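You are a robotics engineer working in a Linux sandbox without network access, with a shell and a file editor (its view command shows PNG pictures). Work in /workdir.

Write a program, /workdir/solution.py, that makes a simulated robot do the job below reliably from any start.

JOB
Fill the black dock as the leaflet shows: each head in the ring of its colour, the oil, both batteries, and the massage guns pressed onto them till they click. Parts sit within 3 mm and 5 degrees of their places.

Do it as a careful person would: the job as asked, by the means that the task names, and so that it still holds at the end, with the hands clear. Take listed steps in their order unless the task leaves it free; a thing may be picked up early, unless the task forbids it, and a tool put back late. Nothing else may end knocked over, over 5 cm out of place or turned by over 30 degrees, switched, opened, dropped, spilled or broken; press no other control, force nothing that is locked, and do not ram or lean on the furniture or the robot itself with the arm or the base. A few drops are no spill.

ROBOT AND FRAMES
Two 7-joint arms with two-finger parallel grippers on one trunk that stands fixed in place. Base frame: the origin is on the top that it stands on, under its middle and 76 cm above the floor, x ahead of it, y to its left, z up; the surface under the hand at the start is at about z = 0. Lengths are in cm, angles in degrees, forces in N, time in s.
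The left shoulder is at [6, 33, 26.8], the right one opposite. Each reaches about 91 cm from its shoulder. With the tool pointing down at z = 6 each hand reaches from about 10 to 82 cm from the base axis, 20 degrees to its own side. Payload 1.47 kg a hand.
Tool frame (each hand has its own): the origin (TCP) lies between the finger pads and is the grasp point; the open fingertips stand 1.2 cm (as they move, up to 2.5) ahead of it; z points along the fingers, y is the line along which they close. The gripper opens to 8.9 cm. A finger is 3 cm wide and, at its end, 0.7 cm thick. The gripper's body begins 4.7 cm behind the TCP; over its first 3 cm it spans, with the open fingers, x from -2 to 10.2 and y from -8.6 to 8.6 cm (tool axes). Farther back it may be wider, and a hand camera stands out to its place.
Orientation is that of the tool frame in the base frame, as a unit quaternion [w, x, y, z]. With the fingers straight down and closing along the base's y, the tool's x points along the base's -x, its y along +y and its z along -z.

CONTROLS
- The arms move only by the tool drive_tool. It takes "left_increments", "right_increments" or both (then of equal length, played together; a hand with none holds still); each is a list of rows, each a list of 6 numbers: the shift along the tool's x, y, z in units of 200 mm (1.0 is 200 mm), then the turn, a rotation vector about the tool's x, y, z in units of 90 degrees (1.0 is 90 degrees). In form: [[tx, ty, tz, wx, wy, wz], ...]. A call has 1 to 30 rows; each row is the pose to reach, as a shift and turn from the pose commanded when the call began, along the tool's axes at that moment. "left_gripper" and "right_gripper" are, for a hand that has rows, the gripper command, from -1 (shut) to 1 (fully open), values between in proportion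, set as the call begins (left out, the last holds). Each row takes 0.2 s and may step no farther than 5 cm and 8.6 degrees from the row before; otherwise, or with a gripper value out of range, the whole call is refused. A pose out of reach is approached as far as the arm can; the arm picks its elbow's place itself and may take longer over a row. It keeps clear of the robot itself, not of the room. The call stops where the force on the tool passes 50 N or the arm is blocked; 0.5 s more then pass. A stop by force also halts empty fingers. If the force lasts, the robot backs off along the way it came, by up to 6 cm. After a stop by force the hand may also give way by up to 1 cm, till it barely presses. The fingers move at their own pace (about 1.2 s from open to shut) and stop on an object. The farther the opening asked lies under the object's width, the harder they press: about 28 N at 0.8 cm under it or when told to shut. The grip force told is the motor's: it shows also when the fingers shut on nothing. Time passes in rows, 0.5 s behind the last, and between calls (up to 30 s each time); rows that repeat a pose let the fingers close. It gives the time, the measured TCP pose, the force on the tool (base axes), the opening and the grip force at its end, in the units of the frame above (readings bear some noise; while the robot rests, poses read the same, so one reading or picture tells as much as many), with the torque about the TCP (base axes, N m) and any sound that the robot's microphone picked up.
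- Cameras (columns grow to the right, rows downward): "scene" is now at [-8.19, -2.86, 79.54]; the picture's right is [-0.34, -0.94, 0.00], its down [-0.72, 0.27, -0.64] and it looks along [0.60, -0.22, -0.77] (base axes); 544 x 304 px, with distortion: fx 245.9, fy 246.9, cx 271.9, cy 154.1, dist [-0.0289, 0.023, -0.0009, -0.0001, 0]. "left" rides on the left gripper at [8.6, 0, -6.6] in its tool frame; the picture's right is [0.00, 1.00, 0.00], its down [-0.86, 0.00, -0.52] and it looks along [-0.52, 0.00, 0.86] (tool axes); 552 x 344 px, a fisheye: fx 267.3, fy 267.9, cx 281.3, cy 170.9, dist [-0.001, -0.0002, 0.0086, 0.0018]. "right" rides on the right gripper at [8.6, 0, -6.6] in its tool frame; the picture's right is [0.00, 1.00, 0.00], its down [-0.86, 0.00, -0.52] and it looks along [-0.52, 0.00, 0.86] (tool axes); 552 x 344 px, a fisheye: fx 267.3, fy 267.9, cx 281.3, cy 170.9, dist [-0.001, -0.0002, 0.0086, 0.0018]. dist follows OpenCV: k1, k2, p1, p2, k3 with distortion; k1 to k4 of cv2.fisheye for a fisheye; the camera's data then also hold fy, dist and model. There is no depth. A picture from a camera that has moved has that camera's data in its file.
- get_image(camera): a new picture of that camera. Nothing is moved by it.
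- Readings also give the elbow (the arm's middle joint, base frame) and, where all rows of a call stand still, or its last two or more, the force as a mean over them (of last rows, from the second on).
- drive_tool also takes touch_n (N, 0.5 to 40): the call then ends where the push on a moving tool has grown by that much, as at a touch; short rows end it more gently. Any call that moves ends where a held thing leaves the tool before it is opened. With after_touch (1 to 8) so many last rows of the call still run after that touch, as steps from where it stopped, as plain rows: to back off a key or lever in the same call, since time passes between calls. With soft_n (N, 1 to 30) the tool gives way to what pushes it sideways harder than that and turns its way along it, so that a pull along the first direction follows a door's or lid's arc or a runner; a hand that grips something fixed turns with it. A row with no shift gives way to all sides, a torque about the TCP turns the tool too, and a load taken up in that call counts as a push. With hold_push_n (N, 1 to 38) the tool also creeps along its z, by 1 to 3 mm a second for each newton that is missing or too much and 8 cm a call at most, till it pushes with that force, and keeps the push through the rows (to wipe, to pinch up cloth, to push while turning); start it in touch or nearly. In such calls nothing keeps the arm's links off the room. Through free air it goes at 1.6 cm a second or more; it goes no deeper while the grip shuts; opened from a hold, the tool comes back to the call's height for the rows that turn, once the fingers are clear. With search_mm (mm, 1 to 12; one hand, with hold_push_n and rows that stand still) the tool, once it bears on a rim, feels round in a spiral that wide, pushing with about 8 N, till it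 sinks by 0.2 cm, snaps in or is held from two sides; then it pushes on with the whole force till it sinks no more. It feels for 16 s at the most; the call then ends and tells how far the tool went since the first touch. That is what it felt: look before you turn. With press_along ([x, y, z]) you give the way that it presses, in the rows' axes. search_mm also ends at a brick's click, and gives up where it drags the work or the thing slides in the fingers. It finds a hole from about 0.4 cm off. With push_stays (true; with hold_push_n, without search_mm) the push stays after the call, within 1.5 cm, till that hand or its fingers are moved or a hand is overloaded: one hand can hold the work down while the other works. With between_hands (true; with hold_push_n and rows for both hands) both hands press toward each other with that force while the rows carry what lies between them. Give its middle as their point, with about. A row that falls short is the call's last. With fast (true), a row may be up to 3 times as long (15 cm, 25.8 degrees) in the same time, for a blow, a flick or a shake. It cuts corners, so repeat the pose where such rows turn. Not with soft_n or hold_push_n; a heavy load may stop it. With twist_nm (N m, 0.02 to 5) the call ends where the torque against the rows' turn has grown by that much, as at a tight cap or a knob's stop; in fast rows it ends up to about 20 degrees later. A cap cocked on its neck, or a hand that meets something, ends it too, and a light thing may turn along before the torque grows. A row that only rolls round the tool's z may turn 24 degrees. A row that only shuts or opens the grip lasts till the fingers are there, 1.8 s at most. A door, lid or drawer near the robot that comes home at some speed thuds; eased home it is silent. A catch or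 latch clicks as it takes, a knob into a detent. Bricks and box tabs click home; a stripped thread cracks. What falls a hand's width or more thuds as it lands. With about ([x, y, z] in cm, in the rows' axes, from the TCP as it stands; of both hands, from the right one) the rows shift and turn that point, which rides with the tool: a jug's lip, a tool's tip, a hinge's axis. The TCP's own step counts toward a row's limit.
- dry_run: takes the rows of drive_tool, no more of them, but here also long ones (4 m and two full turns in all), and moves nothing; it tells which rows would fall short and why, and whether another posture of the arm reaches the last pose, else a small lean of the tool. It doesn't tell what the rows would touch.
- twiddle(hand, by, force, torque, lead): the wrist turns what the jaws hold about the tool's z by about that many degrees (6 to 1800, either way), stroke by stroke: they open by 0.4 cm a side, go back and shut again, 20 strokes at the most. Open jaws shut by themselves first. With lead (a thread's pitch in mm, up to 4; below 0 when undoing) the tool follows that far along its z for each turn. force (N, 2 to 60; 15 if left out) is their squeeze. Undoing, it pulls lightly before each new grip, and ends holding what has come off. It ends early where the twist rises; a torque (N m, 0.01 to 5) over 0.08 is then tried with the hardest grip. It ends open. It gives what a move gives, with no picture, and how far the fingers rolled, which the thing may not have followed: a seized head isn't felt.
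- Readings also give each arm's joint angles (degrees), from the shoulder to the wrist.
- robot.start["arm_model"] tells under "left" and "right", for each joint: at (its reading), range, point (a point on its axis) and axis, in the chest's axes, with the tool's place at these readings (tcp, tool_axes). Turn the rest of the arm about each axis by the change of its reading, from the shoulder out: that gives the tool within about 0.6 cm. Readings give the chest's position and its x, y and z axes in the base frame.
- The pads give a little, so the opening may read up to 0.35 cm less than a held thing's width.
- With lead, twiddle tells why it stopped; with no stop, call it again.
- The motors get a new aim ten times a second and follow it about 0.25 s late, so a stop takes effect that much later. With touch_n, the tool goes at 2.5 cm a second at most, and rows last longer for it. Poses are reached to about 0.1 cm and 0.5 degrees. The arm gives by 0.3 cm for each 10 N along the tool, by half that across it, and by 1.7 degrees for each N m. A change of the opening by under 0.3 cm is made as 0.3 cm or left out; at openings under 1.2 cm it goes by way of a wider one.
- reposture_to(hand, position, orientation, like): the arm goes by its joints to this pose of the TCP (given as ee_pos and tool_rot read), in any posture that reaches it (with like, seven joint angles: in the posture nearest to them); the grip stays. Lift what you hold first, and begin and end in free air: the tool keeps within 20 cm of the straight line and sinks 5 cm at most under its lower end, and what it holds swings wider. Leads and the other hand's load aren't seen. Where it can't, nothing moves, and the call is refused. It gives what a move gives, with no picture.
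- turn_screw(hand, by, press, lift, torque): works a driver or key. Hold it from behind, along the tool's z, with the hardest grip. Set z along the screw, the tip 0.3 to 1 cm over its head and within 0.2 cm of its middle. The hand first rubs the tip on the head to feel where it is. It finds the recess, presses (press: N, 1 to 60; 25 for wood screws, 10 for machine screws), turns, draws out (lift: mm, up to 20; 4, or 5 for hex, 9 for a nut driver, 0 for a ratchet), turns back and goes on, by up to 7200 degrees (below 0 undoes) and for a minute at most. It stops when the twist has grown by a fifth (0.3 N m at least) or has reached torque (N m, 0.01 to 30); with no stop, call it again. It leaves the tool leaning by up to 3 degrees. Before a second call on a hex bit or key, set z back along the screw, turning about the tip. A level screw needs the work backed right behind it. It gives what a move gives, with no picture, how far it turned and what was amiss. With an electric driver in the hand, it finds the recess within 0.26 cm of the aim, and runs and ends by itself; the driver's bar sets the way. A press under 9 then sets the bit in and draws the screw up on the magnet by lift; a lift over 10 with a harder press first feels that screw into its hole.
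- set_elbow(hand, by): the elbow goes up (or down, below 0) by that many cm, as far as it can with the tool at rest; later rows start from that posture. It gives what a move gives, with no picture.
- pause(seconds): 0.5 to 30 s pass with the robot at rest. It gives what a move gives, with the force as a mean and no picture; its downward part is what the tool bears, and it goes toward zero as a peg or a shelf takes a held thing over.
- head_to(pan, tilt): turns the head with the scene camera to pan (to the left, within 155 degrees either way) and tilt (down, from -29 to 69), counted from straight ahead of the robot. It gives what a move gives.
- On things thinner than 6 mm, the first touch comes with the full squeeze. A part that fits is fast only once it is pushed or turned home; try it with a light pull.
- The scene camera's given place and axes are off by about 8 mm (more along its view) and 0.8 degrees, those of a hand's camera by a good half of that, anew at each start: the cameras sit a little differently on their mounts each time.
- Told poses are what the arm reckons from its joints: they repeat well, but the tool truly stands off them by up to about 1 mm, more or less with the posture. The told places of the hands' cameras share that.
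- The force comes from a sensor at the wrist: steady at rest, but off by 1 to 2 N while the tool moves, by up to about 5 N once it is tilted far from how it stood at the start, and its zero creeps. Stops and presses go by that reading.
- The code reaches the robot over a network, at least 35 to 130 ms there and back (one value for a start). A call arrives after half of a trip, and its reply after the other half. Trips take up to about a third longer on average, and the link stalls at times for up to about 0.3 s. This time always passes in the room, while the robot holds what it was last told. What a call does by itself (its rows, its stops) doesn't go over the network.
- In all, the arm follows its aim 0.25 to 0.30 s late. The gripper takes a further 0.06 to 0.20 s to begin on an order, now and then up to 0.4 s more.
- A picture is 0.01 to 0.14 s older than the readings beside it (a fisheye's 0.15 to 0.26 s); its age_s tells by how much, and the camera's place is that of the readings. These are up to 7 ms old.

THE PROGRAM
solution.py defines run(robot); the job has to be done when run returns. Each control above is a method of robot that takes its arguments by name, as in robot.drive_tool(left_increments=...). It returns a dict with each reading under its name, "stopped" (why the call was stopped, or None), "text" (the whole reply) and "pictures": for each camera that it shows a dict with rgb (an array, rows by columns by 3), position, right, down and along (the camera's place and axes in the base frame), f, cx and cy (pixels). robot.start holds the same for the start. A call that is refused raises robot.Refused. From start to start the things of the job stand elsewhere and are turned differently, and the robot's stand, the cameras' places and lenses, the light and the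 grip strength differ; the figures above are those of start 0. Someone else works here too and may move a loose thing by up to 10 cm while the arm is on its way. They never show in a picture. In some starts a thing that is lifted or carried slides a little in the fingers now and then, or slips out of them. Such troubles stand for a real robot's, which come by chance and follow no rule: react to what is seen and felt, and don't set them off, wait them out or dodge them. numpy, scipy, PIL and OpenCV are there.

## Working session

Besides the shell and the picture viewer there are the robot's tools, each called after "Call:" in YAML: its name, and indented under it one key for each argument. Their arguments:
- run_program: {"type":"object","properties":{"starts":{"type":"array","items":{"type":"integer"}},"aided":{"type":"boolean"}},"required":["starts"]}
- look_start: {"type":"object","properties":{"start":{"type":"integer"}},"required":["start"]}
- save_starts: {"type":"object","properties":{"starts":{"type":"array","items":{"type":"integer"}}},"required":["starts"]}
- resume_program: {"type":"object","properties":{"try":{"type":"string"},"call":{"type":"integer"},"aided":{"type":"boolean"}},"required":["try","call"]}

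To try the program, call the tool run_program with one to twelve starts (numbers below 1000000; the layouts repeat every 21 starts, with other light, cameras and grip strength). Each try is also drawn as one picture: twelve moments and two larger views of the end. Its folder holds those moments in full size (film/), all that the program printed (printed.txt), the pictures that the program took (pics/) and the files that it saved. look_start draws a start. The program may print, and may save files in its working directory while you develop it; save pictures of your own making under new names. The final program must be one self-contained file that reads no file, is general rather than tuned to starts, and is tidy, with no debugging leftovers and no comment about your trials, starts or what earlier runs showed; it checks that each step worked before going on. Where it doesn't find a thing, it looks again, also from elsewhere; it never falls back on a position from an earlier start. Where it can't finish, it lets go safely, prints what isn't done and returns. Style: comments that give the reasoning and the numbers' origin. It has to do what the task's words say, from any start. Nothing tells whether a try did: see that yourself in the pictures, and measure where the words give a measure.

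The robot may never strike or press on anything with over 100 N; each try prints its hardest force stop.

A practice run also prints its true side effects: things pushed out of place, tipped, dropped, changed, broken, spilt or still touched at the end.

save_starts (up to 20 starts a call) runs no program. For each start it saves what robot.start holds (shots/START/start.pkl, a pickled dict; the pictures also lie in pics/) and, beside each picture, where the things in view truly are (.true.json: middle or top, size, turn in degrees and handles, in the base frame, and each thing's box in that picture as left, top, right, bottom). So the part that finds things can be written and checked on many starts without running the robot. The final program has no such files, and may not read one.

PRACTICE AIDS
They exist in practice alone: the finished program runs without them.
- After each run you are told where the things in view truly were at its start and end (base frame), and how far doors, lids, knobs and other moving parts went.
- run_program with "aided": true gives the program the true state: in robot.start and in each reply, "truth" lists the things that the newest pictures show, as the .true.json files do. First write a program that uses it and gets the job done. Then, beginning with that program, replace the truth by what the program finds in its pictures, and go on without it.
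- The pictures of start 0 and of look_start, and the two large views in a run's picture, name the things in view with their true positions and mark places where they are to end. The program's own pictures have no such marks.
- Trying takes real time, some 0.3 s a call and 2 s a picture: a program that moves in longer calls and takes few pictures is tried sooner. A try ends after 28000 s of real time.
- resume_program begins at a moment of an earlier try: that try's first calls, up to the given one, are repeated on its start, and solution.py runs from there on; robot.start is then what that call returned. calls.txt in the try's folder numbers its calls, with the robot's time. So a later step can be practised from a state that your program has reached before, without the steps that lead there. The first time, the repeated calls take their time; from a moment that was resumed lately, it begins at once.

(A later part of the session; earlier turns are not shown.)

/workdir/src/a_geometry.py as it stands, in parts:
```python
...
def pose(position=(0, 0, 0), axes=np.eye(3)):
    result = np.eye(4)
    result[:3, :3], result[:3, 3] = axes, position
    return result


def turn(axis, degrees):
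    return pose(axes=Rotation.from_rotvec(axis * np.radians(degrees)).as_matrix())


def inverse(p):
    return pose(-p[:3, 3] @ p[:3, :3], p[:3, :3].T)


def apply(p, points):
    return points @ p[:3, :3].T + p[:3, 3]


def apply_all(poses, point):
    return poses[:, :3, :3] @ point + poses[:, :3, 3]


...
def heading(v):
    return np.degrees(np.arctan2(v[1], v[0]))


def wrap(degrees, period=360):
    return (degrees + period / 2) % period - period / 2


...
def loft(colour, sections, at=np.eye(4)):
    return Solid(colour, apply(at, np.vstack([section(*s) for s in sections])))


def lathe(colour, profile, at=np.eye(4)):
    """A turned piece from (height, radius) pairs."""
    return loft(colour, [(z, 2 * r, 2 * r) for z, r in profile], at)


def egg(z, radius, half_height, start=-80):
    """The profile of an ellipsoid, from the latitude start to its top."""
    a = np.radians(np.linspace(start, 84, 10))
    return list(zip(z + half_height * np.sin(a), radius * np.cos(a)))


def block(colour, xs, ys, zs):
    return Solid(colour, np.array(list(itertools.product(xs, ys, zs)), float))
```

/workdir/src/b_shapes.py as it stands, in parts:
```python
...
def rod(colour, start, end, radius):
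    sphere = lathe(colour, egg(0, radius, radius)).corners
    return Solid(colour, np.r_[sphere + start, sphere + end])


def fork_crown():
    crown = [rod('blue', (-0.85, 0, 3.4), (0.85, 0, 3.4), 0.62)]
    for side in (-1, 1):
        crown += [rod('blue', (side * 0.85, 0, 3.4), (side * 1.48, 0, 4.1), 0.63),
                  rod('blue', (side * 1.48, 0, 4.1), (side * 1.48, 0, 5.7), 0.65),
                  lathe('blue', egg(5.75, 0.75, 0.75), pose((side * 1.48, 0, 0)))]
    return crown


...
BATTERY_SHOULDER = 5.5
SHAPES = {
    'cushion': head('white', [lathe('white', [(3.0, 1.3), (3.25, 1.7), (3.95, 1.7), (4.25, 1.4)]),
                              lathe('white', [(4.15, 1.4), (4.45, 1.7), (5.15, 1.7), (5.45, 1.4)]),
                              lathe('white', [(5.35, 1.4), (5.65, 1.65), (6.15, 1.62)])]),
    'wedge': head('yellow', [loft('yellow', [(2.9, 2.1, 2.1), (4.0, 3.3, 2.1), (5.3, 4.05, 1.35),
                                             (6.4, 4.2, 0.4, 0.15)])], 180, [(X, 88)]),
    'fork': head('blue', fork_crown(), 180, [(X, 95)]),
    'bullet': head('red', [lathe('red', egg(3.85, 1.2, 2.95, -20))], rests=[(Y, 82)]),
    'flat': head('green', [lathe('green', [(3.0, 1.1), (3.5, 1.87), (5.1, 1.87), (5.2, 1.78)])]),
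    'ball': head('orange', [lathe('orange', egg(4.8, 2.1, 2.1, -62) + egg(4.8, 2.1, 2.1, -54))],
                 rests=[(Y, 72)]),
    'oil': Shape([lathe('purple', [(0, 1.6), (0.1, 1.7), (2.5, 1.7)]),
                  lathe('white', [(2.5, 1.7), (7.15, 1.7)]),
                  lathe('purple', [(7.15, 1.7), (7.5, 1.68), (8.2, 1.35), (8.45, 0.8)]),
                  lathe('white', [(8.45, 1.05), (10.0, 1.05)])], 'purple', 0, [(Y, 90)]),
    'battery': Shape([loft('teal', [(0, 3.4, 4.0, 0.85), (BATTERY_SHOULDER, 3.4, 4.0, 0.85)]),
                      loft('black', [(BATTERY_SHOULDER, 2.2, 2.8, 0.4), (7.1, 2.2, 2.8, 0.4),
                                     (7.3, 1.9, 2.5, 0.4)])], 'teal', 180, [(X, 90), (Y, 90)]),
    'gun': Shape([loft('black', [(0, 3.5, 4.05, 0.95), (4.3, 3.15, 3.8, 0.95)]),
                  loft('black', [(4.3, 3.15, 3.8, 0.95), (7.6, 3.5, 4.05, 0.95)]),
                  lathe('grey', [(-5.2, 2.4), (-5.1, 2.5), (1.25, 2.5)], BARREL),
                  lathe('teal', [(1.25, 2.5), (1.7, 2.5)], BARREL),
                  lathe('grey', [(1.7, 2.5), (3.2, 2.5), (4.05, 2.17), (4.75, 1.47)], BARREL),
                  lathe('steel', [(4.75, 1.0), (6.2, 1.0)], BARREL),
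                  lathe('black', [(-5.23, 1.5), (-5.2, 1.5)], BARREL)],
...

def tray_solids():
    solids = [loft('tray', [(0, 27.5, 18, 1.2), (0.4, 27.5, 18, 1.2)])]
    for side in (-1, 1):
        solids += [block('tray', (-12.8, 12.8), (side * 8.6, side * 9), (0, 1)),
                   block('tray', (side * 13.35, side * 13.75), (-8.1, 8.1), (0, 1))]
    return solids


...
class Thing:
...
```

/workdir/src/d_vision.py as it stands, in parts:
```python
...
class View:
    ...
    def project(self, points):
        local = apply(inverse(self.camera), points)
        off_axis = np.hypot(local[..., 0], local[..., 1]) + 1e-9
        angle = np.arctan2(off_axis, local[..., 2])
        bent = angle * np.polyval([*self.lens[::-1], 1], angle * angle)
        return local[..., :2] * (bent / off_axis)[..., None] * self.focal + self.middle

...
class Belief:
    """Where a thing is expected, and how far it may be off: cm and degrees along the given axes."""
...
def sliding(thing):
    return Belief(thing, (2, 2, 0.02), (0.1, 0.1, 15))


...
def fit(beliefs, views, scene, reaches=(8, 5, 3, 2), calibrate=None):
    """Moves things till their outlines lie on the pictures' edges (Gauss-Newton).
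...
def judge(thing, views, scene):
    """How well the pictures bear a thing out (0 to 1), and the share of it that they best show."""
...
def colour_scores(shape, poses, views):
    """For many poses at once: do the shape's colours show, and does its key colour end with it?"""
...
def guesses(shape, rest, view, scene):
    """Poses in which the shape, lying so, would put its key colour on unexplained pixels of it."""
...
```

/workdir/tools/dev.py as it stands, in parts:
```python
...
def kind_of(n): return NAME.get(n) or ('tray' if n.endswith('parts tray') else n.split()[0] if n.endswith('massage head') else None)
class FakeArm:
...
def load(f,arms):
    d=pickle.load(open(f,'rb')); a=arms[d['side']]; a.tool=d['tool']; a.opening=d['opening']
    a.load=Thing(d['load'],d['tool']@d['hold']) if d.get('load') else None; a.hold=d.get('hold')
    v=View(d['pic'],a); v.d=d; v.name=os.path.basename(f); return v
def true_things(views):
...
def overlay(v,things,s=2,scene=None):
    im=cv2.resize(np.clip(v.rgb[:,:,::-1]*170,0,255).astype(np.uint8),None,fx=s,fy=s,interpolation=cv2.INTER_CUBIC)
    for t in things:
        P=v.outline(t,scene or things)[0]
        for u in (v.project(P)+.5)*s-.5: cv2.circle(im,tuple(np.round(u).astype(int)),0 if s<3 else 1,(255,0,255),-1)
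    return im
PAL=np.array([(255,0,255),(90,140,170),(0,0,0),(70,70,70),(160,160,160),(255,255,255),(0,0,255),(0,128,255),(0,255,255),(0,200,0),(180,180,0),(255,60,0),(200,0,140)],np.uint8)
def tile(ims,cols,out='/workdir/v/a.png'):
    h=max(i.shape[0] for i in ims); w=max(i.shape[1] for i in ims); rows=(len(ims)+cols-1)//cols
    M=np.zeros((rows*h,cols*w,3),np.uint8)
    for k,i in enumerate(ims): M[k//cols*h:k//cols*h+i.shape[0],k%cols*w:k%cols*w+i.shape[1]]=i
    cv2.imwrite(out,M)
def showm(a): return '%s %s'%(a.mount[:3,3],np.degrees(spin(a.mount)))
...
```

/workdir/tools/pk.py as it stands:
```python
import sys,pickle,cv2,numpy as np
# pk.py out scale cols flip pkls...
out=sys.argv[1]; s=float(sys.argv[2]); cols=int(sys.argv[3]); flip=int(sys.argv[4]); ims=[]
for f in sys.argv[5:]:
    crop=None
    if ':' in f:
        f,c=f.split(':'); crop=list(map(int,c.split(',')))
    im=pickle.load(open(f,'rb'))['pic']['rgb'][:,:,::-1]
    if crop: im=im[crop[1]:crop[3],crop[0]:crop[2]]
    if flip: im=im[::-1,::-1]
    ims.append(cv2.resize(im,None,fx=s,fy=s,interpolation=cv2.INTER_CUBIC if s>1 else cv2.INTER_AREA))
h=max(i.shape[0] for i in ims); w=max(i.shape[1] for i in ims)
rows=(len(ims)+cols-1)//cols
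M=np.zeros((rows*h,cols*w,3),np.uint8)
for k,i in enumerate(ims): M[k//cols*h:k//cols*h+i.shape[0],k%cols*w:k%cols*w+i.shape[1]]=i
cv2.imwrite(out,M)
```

```bash
cd /workdir; python - <<'E'
import re
p='src/b_shapes.py'; s=open(p).read()
def rep(a,b):
    global s
    assert s.count(a)==1,a
    s=s.replace(a,b)
rep("""    crown = [rod('blue', (-0.85, 0, 3.4), (0.85, 0, 3.4), 0.62)]
    for side in (-1, 1):
        crown += [rod('blue', (side * 0.85, 0, 3.4), (side * 1.48, 0, 4.1), 0.63),
                  rod('blue', (side * 1.48, 0, 4.1), (side * 1.48, 0, 5.7), 0.65),
                  lathe('blue', egg(5.75, 0.75, 0.75), pose((side * 1.48, 0, 0)))]""",
"""    crown = [rod('blue', (-0.95, 0, 3.4), (0.95, 0, 3.4), 0.62)]
    for side in (-1, 1):
        crown += [rod('blue', (side * 0.95, 0, 3.4), (side * 1.43, 0, 4.0), 0.62),
                  rod('blue', (side * 1.43, 0, 4.0), (side * 1.43, 0, 5.7), 0.63),
                  lathe('blue', egg(5.75, 0.76, 0.76), pose((side * 1.43, 0, 0)))]""")
rep("(3.0, 1.3), (3.25, 1.7)","(3.0, 1.3), (3.3, 1.7)")
rep("(5.65, 1.65), (6.15, 1.62)","(5.65, 1.65), (5.95, 1.65), (6.15, 1.45)")
rep("""[(2.9, 2.1, 2.1), (4.0, 3.3, 2.1), (5.3, 4.05, 1.35),
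                                             (6.4, 4.2, 0.4, 0.15)]""","""[(2.9, 2.1, 2.1), (4.0, 3.55, 2.2), (5.3, 4.06, 1.22),
                                             (6.4, 4.24, 0.36, 0.15)]""")
rep("egg(3.85, 1.2, 2.95, -20)","egg(3.46, 1.2, 3.42, -10)")
rep("(3.5, 1.87), (5.1, 1.87), (5.2, 1.78)","(3.6, 1.89), (5.05, 1.89), (5.15, 1.82)")
rep("egg(4.8, 2.1, 2.1, -62) + egg(4.8, 2.1, 2.1, -54)","egg(4.8, 2.09, 2.09, -62) + egg(4.8, 2.09, 2.09, -54)")
rep("""(0.1, 1.7), (2.5, 1.7)]),
                  lathe('white', [(2.5, 1.7), (7.15, 1.7)]),
                  lathe('purple', [(7.15, 1.7), (7.5, 1.68), (8.2, 1.35), (8.45, 0.8)]),
                  lathe('white', [(8.45, 1.05), (10.0, 1.05)])]""","""(0.1, 1.7), (2.55, 1.7)]),
                  lathe('white', [(2.55, 1.7), (7.1, 1.7)]),
                  lathe('purple', [(7.1, 1.7), (7.5, 1.66), (8.2, 1.38), (8.4, 0.8)]),
                  lathe('white', [(8.4, 1.05), (9.95, 1.05)])]""")
rep("""(BATTERY_SHOULDER, 2.2, 2.8, 0.4), (7.1, 2.2, 2.8, 0.4),
                                     (7.3, 1.9, 2.5, 0.4)""","""(BATTERY_SHOULDER, 2.18, 2.76, 0.4), (7.0, 2.18, 2.76, 0.4),
                                     (7.2, 2.0, 2.56, 0.4)""")
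rep("""[(0, 3.5, 4.05, 0.95), (4.3, 3.15, 3.8, 0.95)]),
                  loft('black', [(4.3, 3.15, 3.8, 0.95), (7.6, 3.5, 4.05, 0.95)]""","""[(0, 3.42, 4.06, 0.95), (4.3, 3.28, 3.7, 0.95)]),
                  loft('black', [(4.3, 3.28, 3.7, 0.95), (7.6, 3.42, 4.06, 0.95)]""")
rep("(3.2, 2.5), (4.05, 2.17)","(3.1, 2.5), (4.05, 2.17)")
rep("[(4.75, 1.0), (6.2, 1.0)]","[(4.75, 1.02), (6.15, 1.02)]")
rep("""[(0, 27.5, 18, 1.2), (0.4, 27.5, 18, 1.2)])]
    for side in (-1, 1):
        solids += [block('tray', (-12.8, 12.8), (side * 8.6, side * 9), (0, 1)),
                   block('tray', (side * 13.35, side * 13.75), (-8.1, 8.1), (0, 1))]""","""[(0, 27.2, 17.7, 1.2), (0.4, 27.2, 17.7, 1.2)])]
    for side in (-1, 1):
        solids += [block('tray', (-12.8, 12.8), (side * 8.4, side * 8.85), (0, 1.3)),
                   block('tray', (side * 13.15, side * 13.6), (-8.1, 8.1), (0, 1.3))]""")
open(p,'w').write(s)
E
cat >> src/d_vision.py <<'E'


def polished(shape, start, views):
    """The pose near start, slid and turned on the level, whose colours match best."""
    draw = np.random.default_rng(0)
    for spread in (1, 0.6, 0.3):
        centre = apply(start, shape.centre)
        steps = np.vstack([np.zeros(3), draw.normal(0, spread, (40, 3))])
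        poses = np.array([pose(centre + shape.spacing * np.r_[x, y, 0]) @ turn(Z, 5 * yaw)
                          @ pose(-centre) @ start for x, y, yaw in steps])
        start = poses[colour_scores(shape, poses, views).argmax()]
    return start


def candidates(shape, rests, views, scene, count):
    """The few poses, well apart from each other, that the colours speak for most."""
    poses = np.vstack([guesses(shape, rest, view, scene) for rest in rests for view in views])
    scores = np.hstack([colour_scores(shape, batch, views)
                        for batch in np.array_split(poses, len(poses) // 2000 + 1)])
    centres = apply_all(poses, shape.centre)
    found = []
    while len(found) < count and scores.max(initial=0) > 0.3:
        best = scores.argmax()
        found.append(polished(shape, poses[best], views))
        alike = np.einsum('hij,ij->h', poses[:, :3, :3], poses[best, :3, :3]) > 2.4     # within 45 degrees
        scores[alike & (np.linalg.norm(centres - centres[best], axis=1) < 0.5 * shape.radius)] = 0
    return found
E
cat > tools/t_search.py <<'E'
exec(open('/workdir/tools/dev.py').read())
def err(t,T):
    u=min([u for u in T if u.kind==t.kind],key=lambda u:np.linalg.norm(u.centre-t.centre))
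    return 'd %s yaw %.0f tilt %.0f/%.0f'%(t.centre-u.centre,wrap(heading(t.pose[:3,0])-u.t['yaw'],t.shape.period or 1e-9),t.tilt,u.t['tilt'] or 0)
for d in sorted(glob.glob('/workdir/runs/014_*'))[:int(sys.argv[1])]:
    arms={s:FakeArm(s) for s in('left','right')}
    V={os.path.basename(f)[2:-4]:load(f,arms) for f in sorted(glob.glob(d+'/p_*.pkl'))}
    T=true_things(V.values()); print(d)
    scene=[]; views=[V['o0'],V['o1']]
    for kind in('dock','leaflet','tray','tray'):
        t0=time.time(); sh=SHAPES[kind]; C=candidates(sh,sh.rests[:1],views,scene,6); t1=time.time(); R=[]
        for p in C:
            t=Thing(kind,p); cs=colour_scores(sh,p[None],views)[0]; fit([sliding(t)],views,scene); R.append((judge(t,views,scene),cs,t))
        print(kind,'%.1f %.1f s'%(t1-t0,time.time()-t1))
        for j,cs,t in R: print('    %.2f %.2f c%.2f'%(*j,cs),err(t,T))
        scene.append(max(R,key=lambda r:r[0][0])[2])
E
python tools/t_search.py 2
```

```text
/workdir/runs/014_start20
dock 4.9 0.3 s
    0.12 1.00 c0.44 d [-0.35  2.16  0.  ] yaw 18 tilt 0/0
    0.08 0.99 c0.41 d [-34.5  -43.41  -0.  ] yaw 98 tilt 0/0
    0.07 1.00 c0.44 d [ 3.09 -1.31 -0.01] yaw -158 tilt 0/0
    0.05 1.00 c0.39 d [-1.89  3.82  0.  ] yaw 95 tilt 0/0
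    0.05 1.00 c0.40 d [0.24 4.19 0.  ] yaw -81 tilt 0/0
    0.06 1.00 c0.39 d [ 2.   -5.54  0.  ] yaw 146 tilt 0/0
leaflet 1.3 0.1 s
    0.17 1.00 c0.58 d [ 39.47 -12.99  -0.05] yaw 5 tilt 0/0
    0.15 0.91 c0.59 d [ 44.5  -28.13  -0.05] yaw -10 tilt 0/0
    0.12 0.79 c0.58 d [51.87  8.54 -0.05] yaw -7 tilt 0/0
    0.18 1.00 c0.59 d [39.79  2.17 -0.05] yaw 8 tilt 0/0
    0.16 0.97 c0.51 d [36.75 16.07 -0.05] yaw -10 tilt 0/0
    0.10 0.69 c0.50 d [12.92  8.76 -0.05] yaw -85 tilt 0/0
tray 3.7 0.2 s
    0.38 0.97 c0.66 d [ 0.41  5.33 -0.01] yaw -0 tilt 0/0
    0.66 0.15 c0.69 d [-0.06  0.09  0.  ] yaw -0 tilt 0/0
    0.12 1.00 c0.65 d [ 0.74 -1.08  0.  ] yaw -52 tilt 0/0
    0.53 0.99 c0.64 d [-38.85 -25.48   0.  ] yaw -5 tilt 0/0
    0.26 0.98 c0.56 d [ 3.84 -3.61  0.  ] yaw 1 tilt 0/0
    0.18 0.55 c0.56 d [ 2.06 16.07 -0.  ] yaw 13 tilt 0/0
tray 3.7 0.2 s
    0.38 0.97 c0.66 d [ 0.41  5.33 -0.01] yaw -0 tilt 0/0
    0.62 0.15 c0.69 d [-0.06  0.14  0.  ] yaw -0 tilt 0/0
    0.12 1.00 c0.65 d [ 0.74 -1.08  0.  ] yaw -52 tilt 0/0
    0.53 0.99 c0.64 d [-38.85 -25.48   0.  ] yaw -5 tilt 0/0
    0.26 0.98 c0.56 d [ 3.84 -3.61  0.  ] yaw 1 tilt 0/0
    0.18 0.55 c0.56 d [ 2.06 16.07 -0.  ] yaw 13 tilt 0/0
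/workdir/runs/014_start23
dock 4.1 0.3 s
    0.75 1.00 c0.78 d [-0.56 -0.07 -0.04] yaw -0 tilt 0/0
    0.08 0.99 c0.49 d [-35.02 -44.45  -0.  ] yaw -52 tilt 0/0
    0.06 1.00 c0.42 d [-2.91  1.81 -0.  ] yaw -159 tilt 0/0
    0.06 0.96 c0.39 d [-32.46 -41.6    0.  ] yaw 10 tilt 0/0
    0.05 1.00 c0.41 d [-1.33 -1.84 -0.  ] yaw -99 tilt 0/0
    0.07 1.00 c0.42 d [-0.09  4.44 -0.  ] yaw 102 tilt 0/0
leaflet 1.4 0.1 s
    0.09 1.00 c0.56 d [ 33.04 -11.52  -0.05] yaw -0 tilt 0/0
    0.04 0.87 c0.55 d [ 9.95 -7.14 -0.05] yaw -86 tilt 0/0
    0.09 1.00 c0.55 d [ 34.01 -26.97  -0.05] yaw 8 tilt 0/0
    0.10 1.00 c0.55 d [34.15  7.68 -0.05] yaw 3 tilt 0/0
    0.11 0.74 c0.51 d [10.6  14.61 -0.05] yaw 88 tilt 0/0
    0.11 0.89 c0.49 d [ 41.64 -23.85  -0.05] yaw -17 tilt 0/0
tray 3.7 0.2 s
    0.35 0.82 c0.69 d [-38.16  28.4    0.  ] yaw 15 tilt 0/0
    0.11 0.97 c0.65 d [-0.05 -1.52 -0.  ] yaw -62 tilt 0/0
    0.62 0.98 c0.68 d [-0.75 -0.34  0.01] yaw -0 tilt 0/0
    0.21 0.54 c0.63 d [-37.16  -0.69  -0.  ] yaw 62 tilt 0/0
    0.10 0.46 c0.58 d [  1.74 -13.81  -0.  ] yaw -21 tilt 0/0
    0.12 0.53 c0.59 d [-2.16 18.07 -0.  ] yaw 27 tilt 0/0
tray 3.0 0.2 s
    0.35 0.82 c0.69 d [-38.16  28.4    0.  ] yaw 15 tilt 0/0
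    0.21 0.54 c0.63 d [-37.16  -0.69  -0.  ] yaw 62 tilt 0/0
    0.10 0.46 c0.58 d [  1.74 -13.81  -0.  ] yaw -21 tilt 0/0
    0.09 0.46 c0.59 d [-2.17 18.89 -0.  ] yaw 26 tilt 0/0
    0.01 0.18 c0.53 d [ -3.95 -26.97  -0.  ] yaw -26 tilt 0/0
    0.10 0.76 c0.55 d [ 4.3  -1.84  0.  ] yaw 28 tilt 0/0
```

```bash
cd /workdir; cat > tools/t_lab.py <<'E'
exec(open('/workdir/tools/dev.py').read())
ims=[]
for d in sorted(glob.glob('/workdir/runs/014_*')):
    arms={s:FakeArm(s) for s in('left','right')}
    v=load(d+'/p_%s.pkl'%sys.argv[1],arms)
    ims+=[np.clip(v.rgb[:,:,::-1]*170,0,255).astype(np.uint8),PAL[v.labels]]
tile(ims,4)
E
python tools/t_lab.py o1
```

```text
(no output)
```

View /workdir/v/a.png

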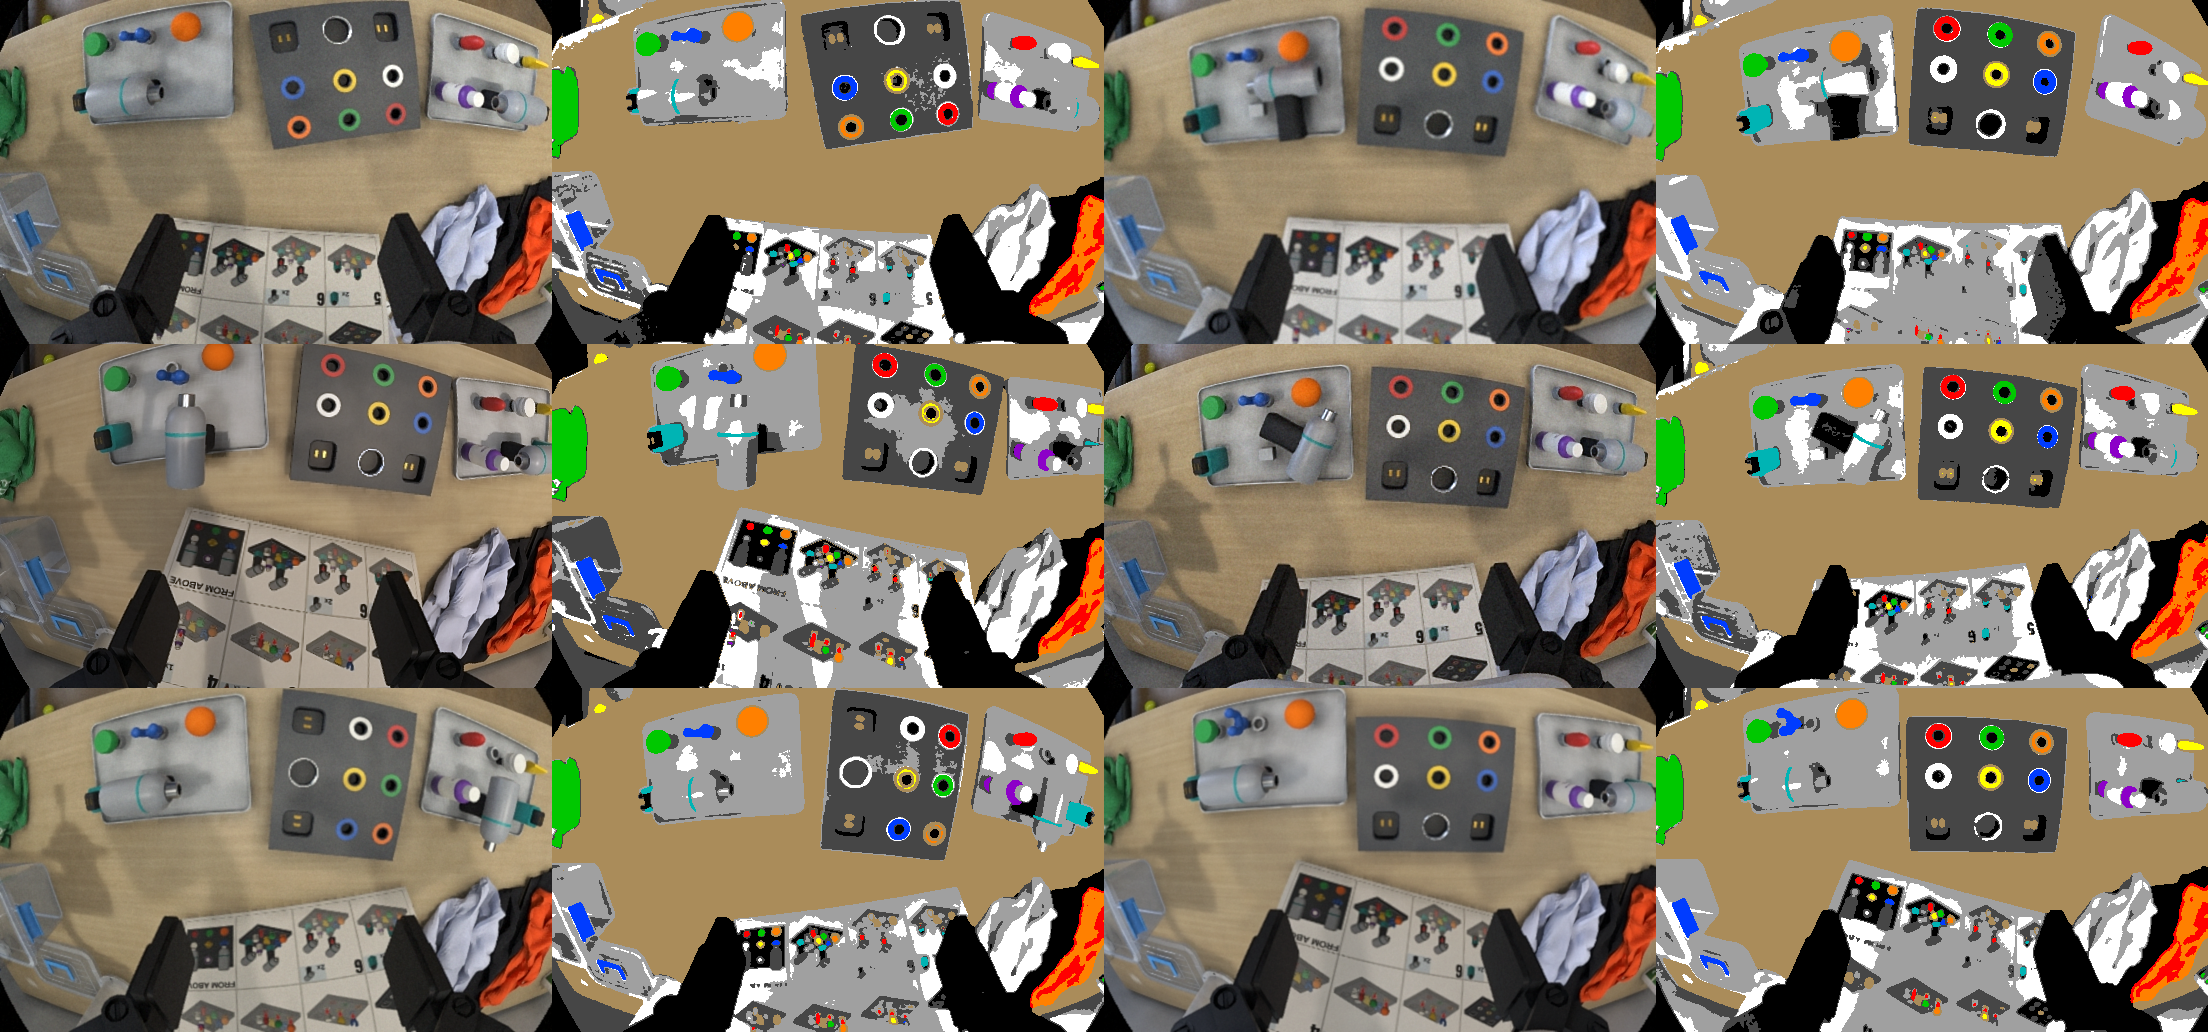

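```bash
cd /workdir; cat > tools/t_fix.py <<'E'
exec(open('/workdir/tools/dev.py').read())
import json
for s in (0,1,3,6,8,10,11,12):
    seen={}
    for c in ['scene','right','left']:
        for t in json.load(open(f'shots/{s}/pics/000_{c}.true.json'))['things']:
            k=kind_of(t['name'])
            if k: seen[k,tuple(t['centre'])]=t
    T=[Thing(k,pose(t['centre'])@turn(Z,t['yaw'])@pose(-SHAPES[k].centre)) for (k,_),t in seen.items()]
    for tr in [t for t in T if t.kind=='tray']:
        print(s,' '.join('%s%s'%(t.kind,(inverse(tr.pose)@t.pose)[:2,3].round(1)) for t in T if t.shape.radius<10 and np.linalg.norm(t.centre-tr.centre)<15))
E
python tools/t_fix.py; python tools/pk.py v/a.png 3 2 0 runs/014_start23/p_l0.pkl:140,30,440,260 runs/014_start35/p_l0.pkl:140,30,440,260 runs/014_start7/p_l1.pkl:140,30,440,260 runs/014_start26/p_l1.pkl:140,30,440,260
```

```text
0 ball[-8.1 -4.7] flat[ 8.  -4.7] fork[-0.  -2.1] battery[10.4  4. ] gun[0.3 4. ]
0 bullet[ 8.1 -4.7] wedge[-8.  -4.8] cushion[ 3.1 -3.1] oil[10.6  4.1] battery[-10.4   3.9] gun[-0.4  4. ]
1 bullet[ 7.9 -4.7] wedge[-8.1 -4.7] cushion[-2.7 -4.3] oil[10.5  4. ] battery[-10.5   4. ] gun[-0.4  4. ]
1 ball[-7.9 -4.7] flat[ 8.  -4.6] fork[ 0.1 -4.7] battery[10.4  4. ] gun[-5.6  6.3]
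3 ball[-8.1 -4.6] flat[ 7.9 -4.7] fork[-1.5 -2.7] battery[10.4  3.9] gun[0.4 4. ]
3 bullet[ 8.  -4.6] wedge[-8.  -4.7] cushion[-0.  -4.6] oil[10.6  4.1] battery[-10.5   4. ] gun[-0.4  4. ]
6 bullet[ 8.  -4.7] wedge[-8.  -4.7] cushion[-0.  -4.7] oil[10.5  4.1] battery[-10.4   4. ] gun[-0.4  4. ]
6 ball[-7.9 -4.6] flat[ 8.  -4.8] fork[ 0.1 -4.7] battery[10.5  4. ] gun[-3.9  4.6]
8 bullet[ 8.1 -4.7] wedge[-8.  -4.8] cushion[ 2.5 -3.9] oil[10.6  3.9] battery[-10.4   4. ] gun[-0.4  4. ]
8 ball[-8.  -4.8] flat[ 8.1 -4.6] fork[ 0.1 -4.6] battery[10.4  4.1] gun[0.3 4. ]
10 ball[-8.  -4.7] flat[ 8.  -4.7] fork[ 0.  -4.6] battery[10.4  4. ] gun[0.4 4. ]
10 bullet[ 7.9 -4.8] wedge[-8.1 -4.7] cushion[-0.  -4.7] oil[10.6  3.9] battery[-10.4   4. ] gun[-0.4  3.9]
11 bullet[ 8.  -4.7] wedge[-8.  -4.7] cushion[ 2.7 -4.1] oil[10.6  4. ] battery[-10.3   3.9] gun[-0.4  4. ]
11 ball[-8.  -4.6] flat[ 7.9 -4.7] fork[ 0.  -4.7] battery[10.3  4. ] gun[0.3 4. ]
12 bullet[ 8.  -4.7] wedge[-8.  -4.7] cushion[ 3.3 -2.7] oil[10.7  4. ] battery[-10.4   4. ] gun[-0.3  4. ]
12 ball[-7.9 -4.7] flat[ 8.1 -4.6] fork[ 0.1 -4.7] battery[10.5  4.1] gun[0.4 4. ]Traceback (most recent call last):
  File "/workdir/tools/pk.py", line 8, in <module>
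    im=pickle.load(open(f,'rb'))['pic']['rgb'][:,:,::-1]
                   ~~~~^^^^^^^^
FileNotFoundError: [Errno 2] No such file or directory: 'runs/014_start26/p_l1.pkl'
```

View /workdir/v/a.png

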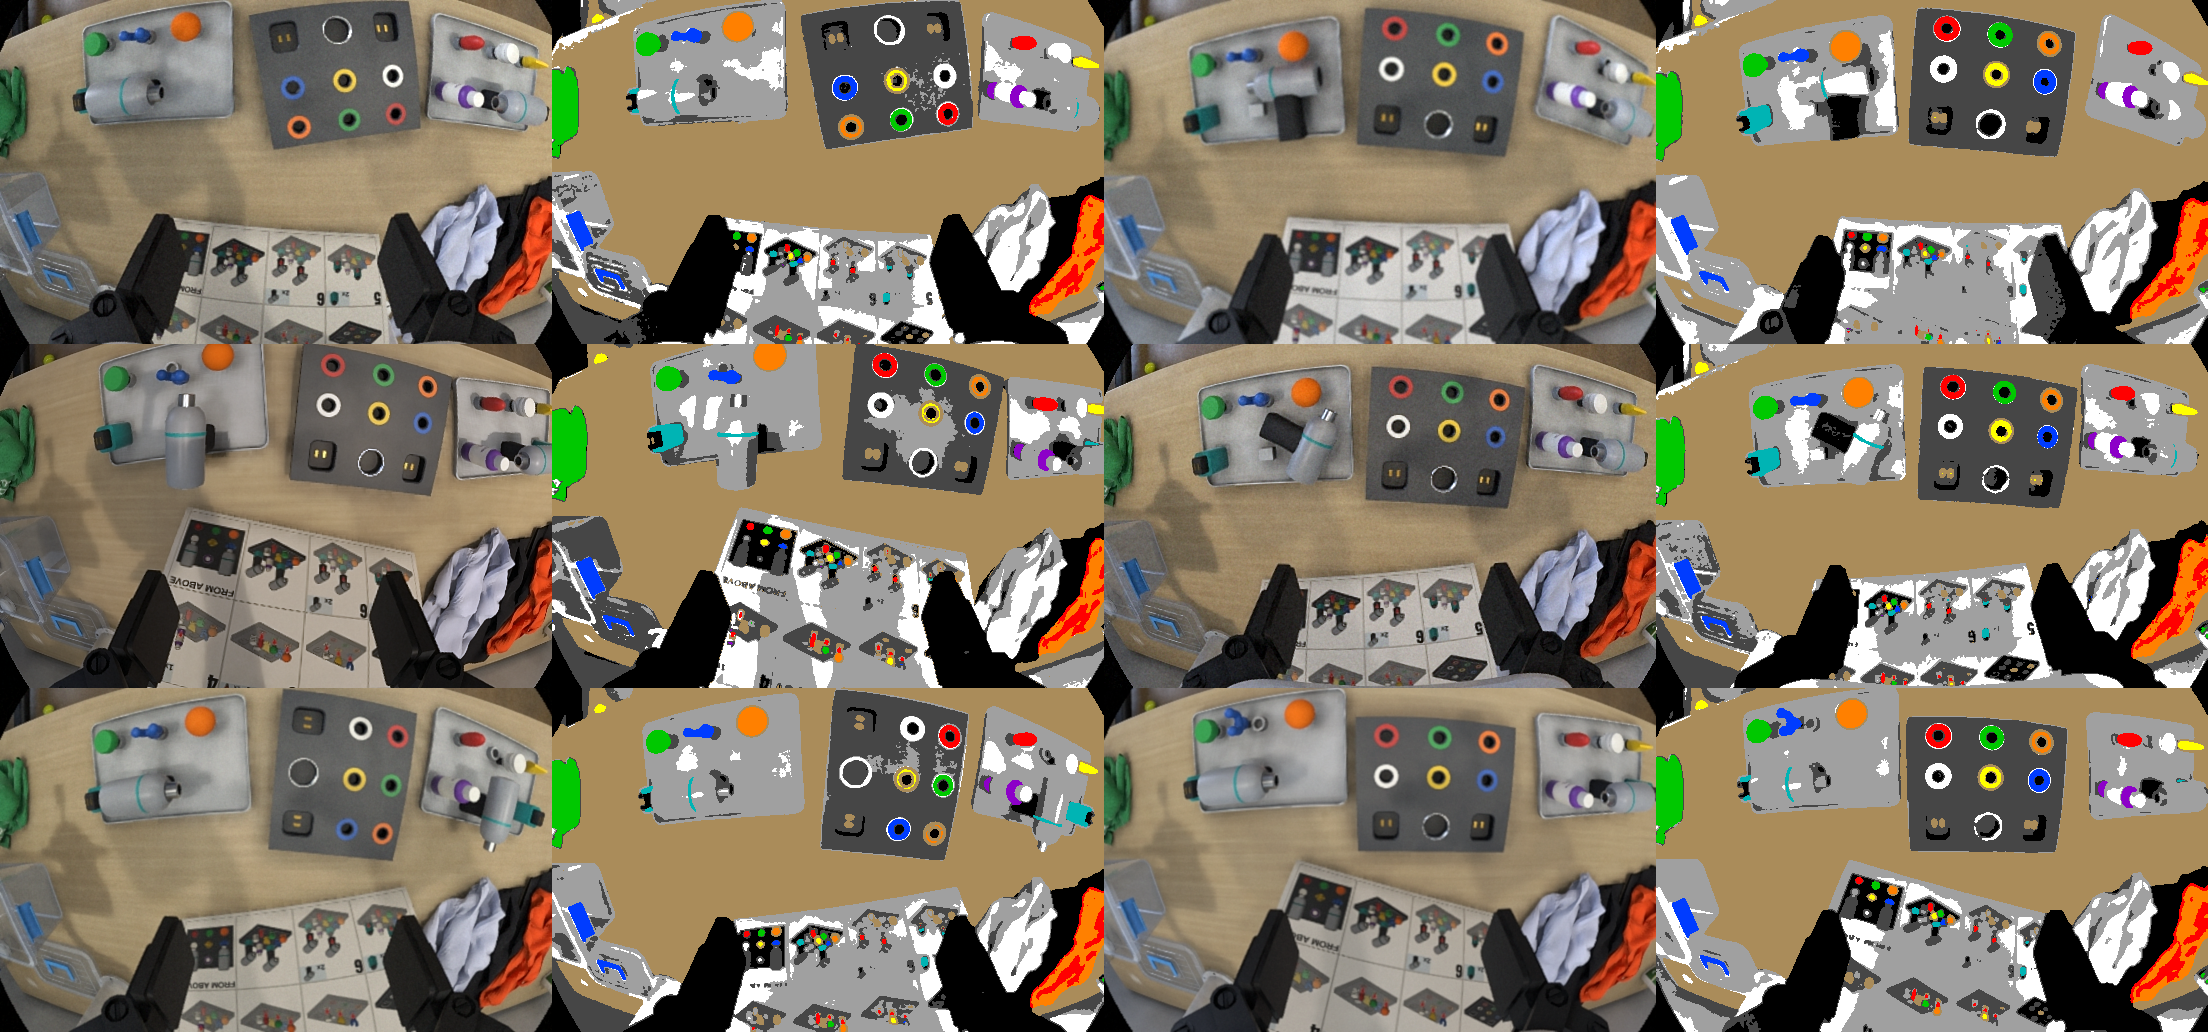

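```bash
cd /workdir; python - <<'E'
p='src/b_shapes.py'; s=open(p).read()
def rep(a,b):
    global s
    assert s.count(a)==1,a
    s=s.replace(a,b)
rep("""def tray_solids():
    solids = [loft('tray', [(0, 27.2, 17.7, 1.2), (0.4, 27.2, 17.7, 1.2)])]
""","""def tray_solids():
    \"\"\"The floor, a peg for a gun, three sockets for heads on the side far from the robot, the rim.\"\"\"
    solids = [loft('tray', [(0, 27.2, 17.7, 1.2), (0.4, 27.2, 17.7, 1.2)]),
              block('tray', (-1.1, 1.1), (2.9, 5.1), (0, 1.8))]
    solids += [lathe('tray', [(0, 1.2), (1.8, 1.2)], pose((x, -4.7, 0))) for x in (-8, 0, 8)]
""")
open(p,'w').write(s)
E
cat > tools/t_fix.py <<'E'
exec(open('/workdir/tools/dev.py').read())
ims=[]
for d in ('23','35','7'):
    d='/workdir/runs/014_start'+d
    arms={s:FakeArm(s) for s in('left','right')}
    V={os.path.basename(f)[2:-4]:load(f,arms) for f in sorted(glob.glob(d+'/p_*.pkl'))}
    T=[t for t in true_things(V.values()) if not t.t['tilt'] and t.kind!='leaflet']
    for t in T:
        if t.kind=='tray': t.pose[2,3]=0
    vs=[v for k,v in V.items() if k[0]=='l']
    fit([Belief(t,(.04,.04,.005),(.1,.1,.4)) for t in T if t.centre[1]>-30],vs,T,(12,8,5,3,2),arms['left']); print(showm(arms['left']))
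    tr=max([t for t in T if t.kind=='tray'],key=lambda t:t.centre[1])
    for v in vs[:3]:
        for k,c in ((1,(0,4,1)),(3,(0,-4.7,1))):
            if (k==3)!=(d[-1]=='7'): continue
            im=overlay(v,[],8); 
            for u in (v.project(apply(tr.pose,tr.shape.solids[k].corners))+.5)*8: cv2.circle(im,tuple(u.astype(int)),2,(255,0,255),-1)
            x,y=((v.project(apply(tr.pose,np.array(c)))+.5)*8).astype(int); ims.append(im[max(y-200,0):y+200,max(x-200,0):x+200])
tile(ims,3)
E
python tools/t_fix.py
```

```text
[-0.49  0.59 -0.35] [-0.24  0.14 -0.14]
[ 0.8   0.05 -0.62] [0.1  0.23 0.6 ]
[-0.02  0.22  0.34] [ 0.01  0.12 -0.02]
```

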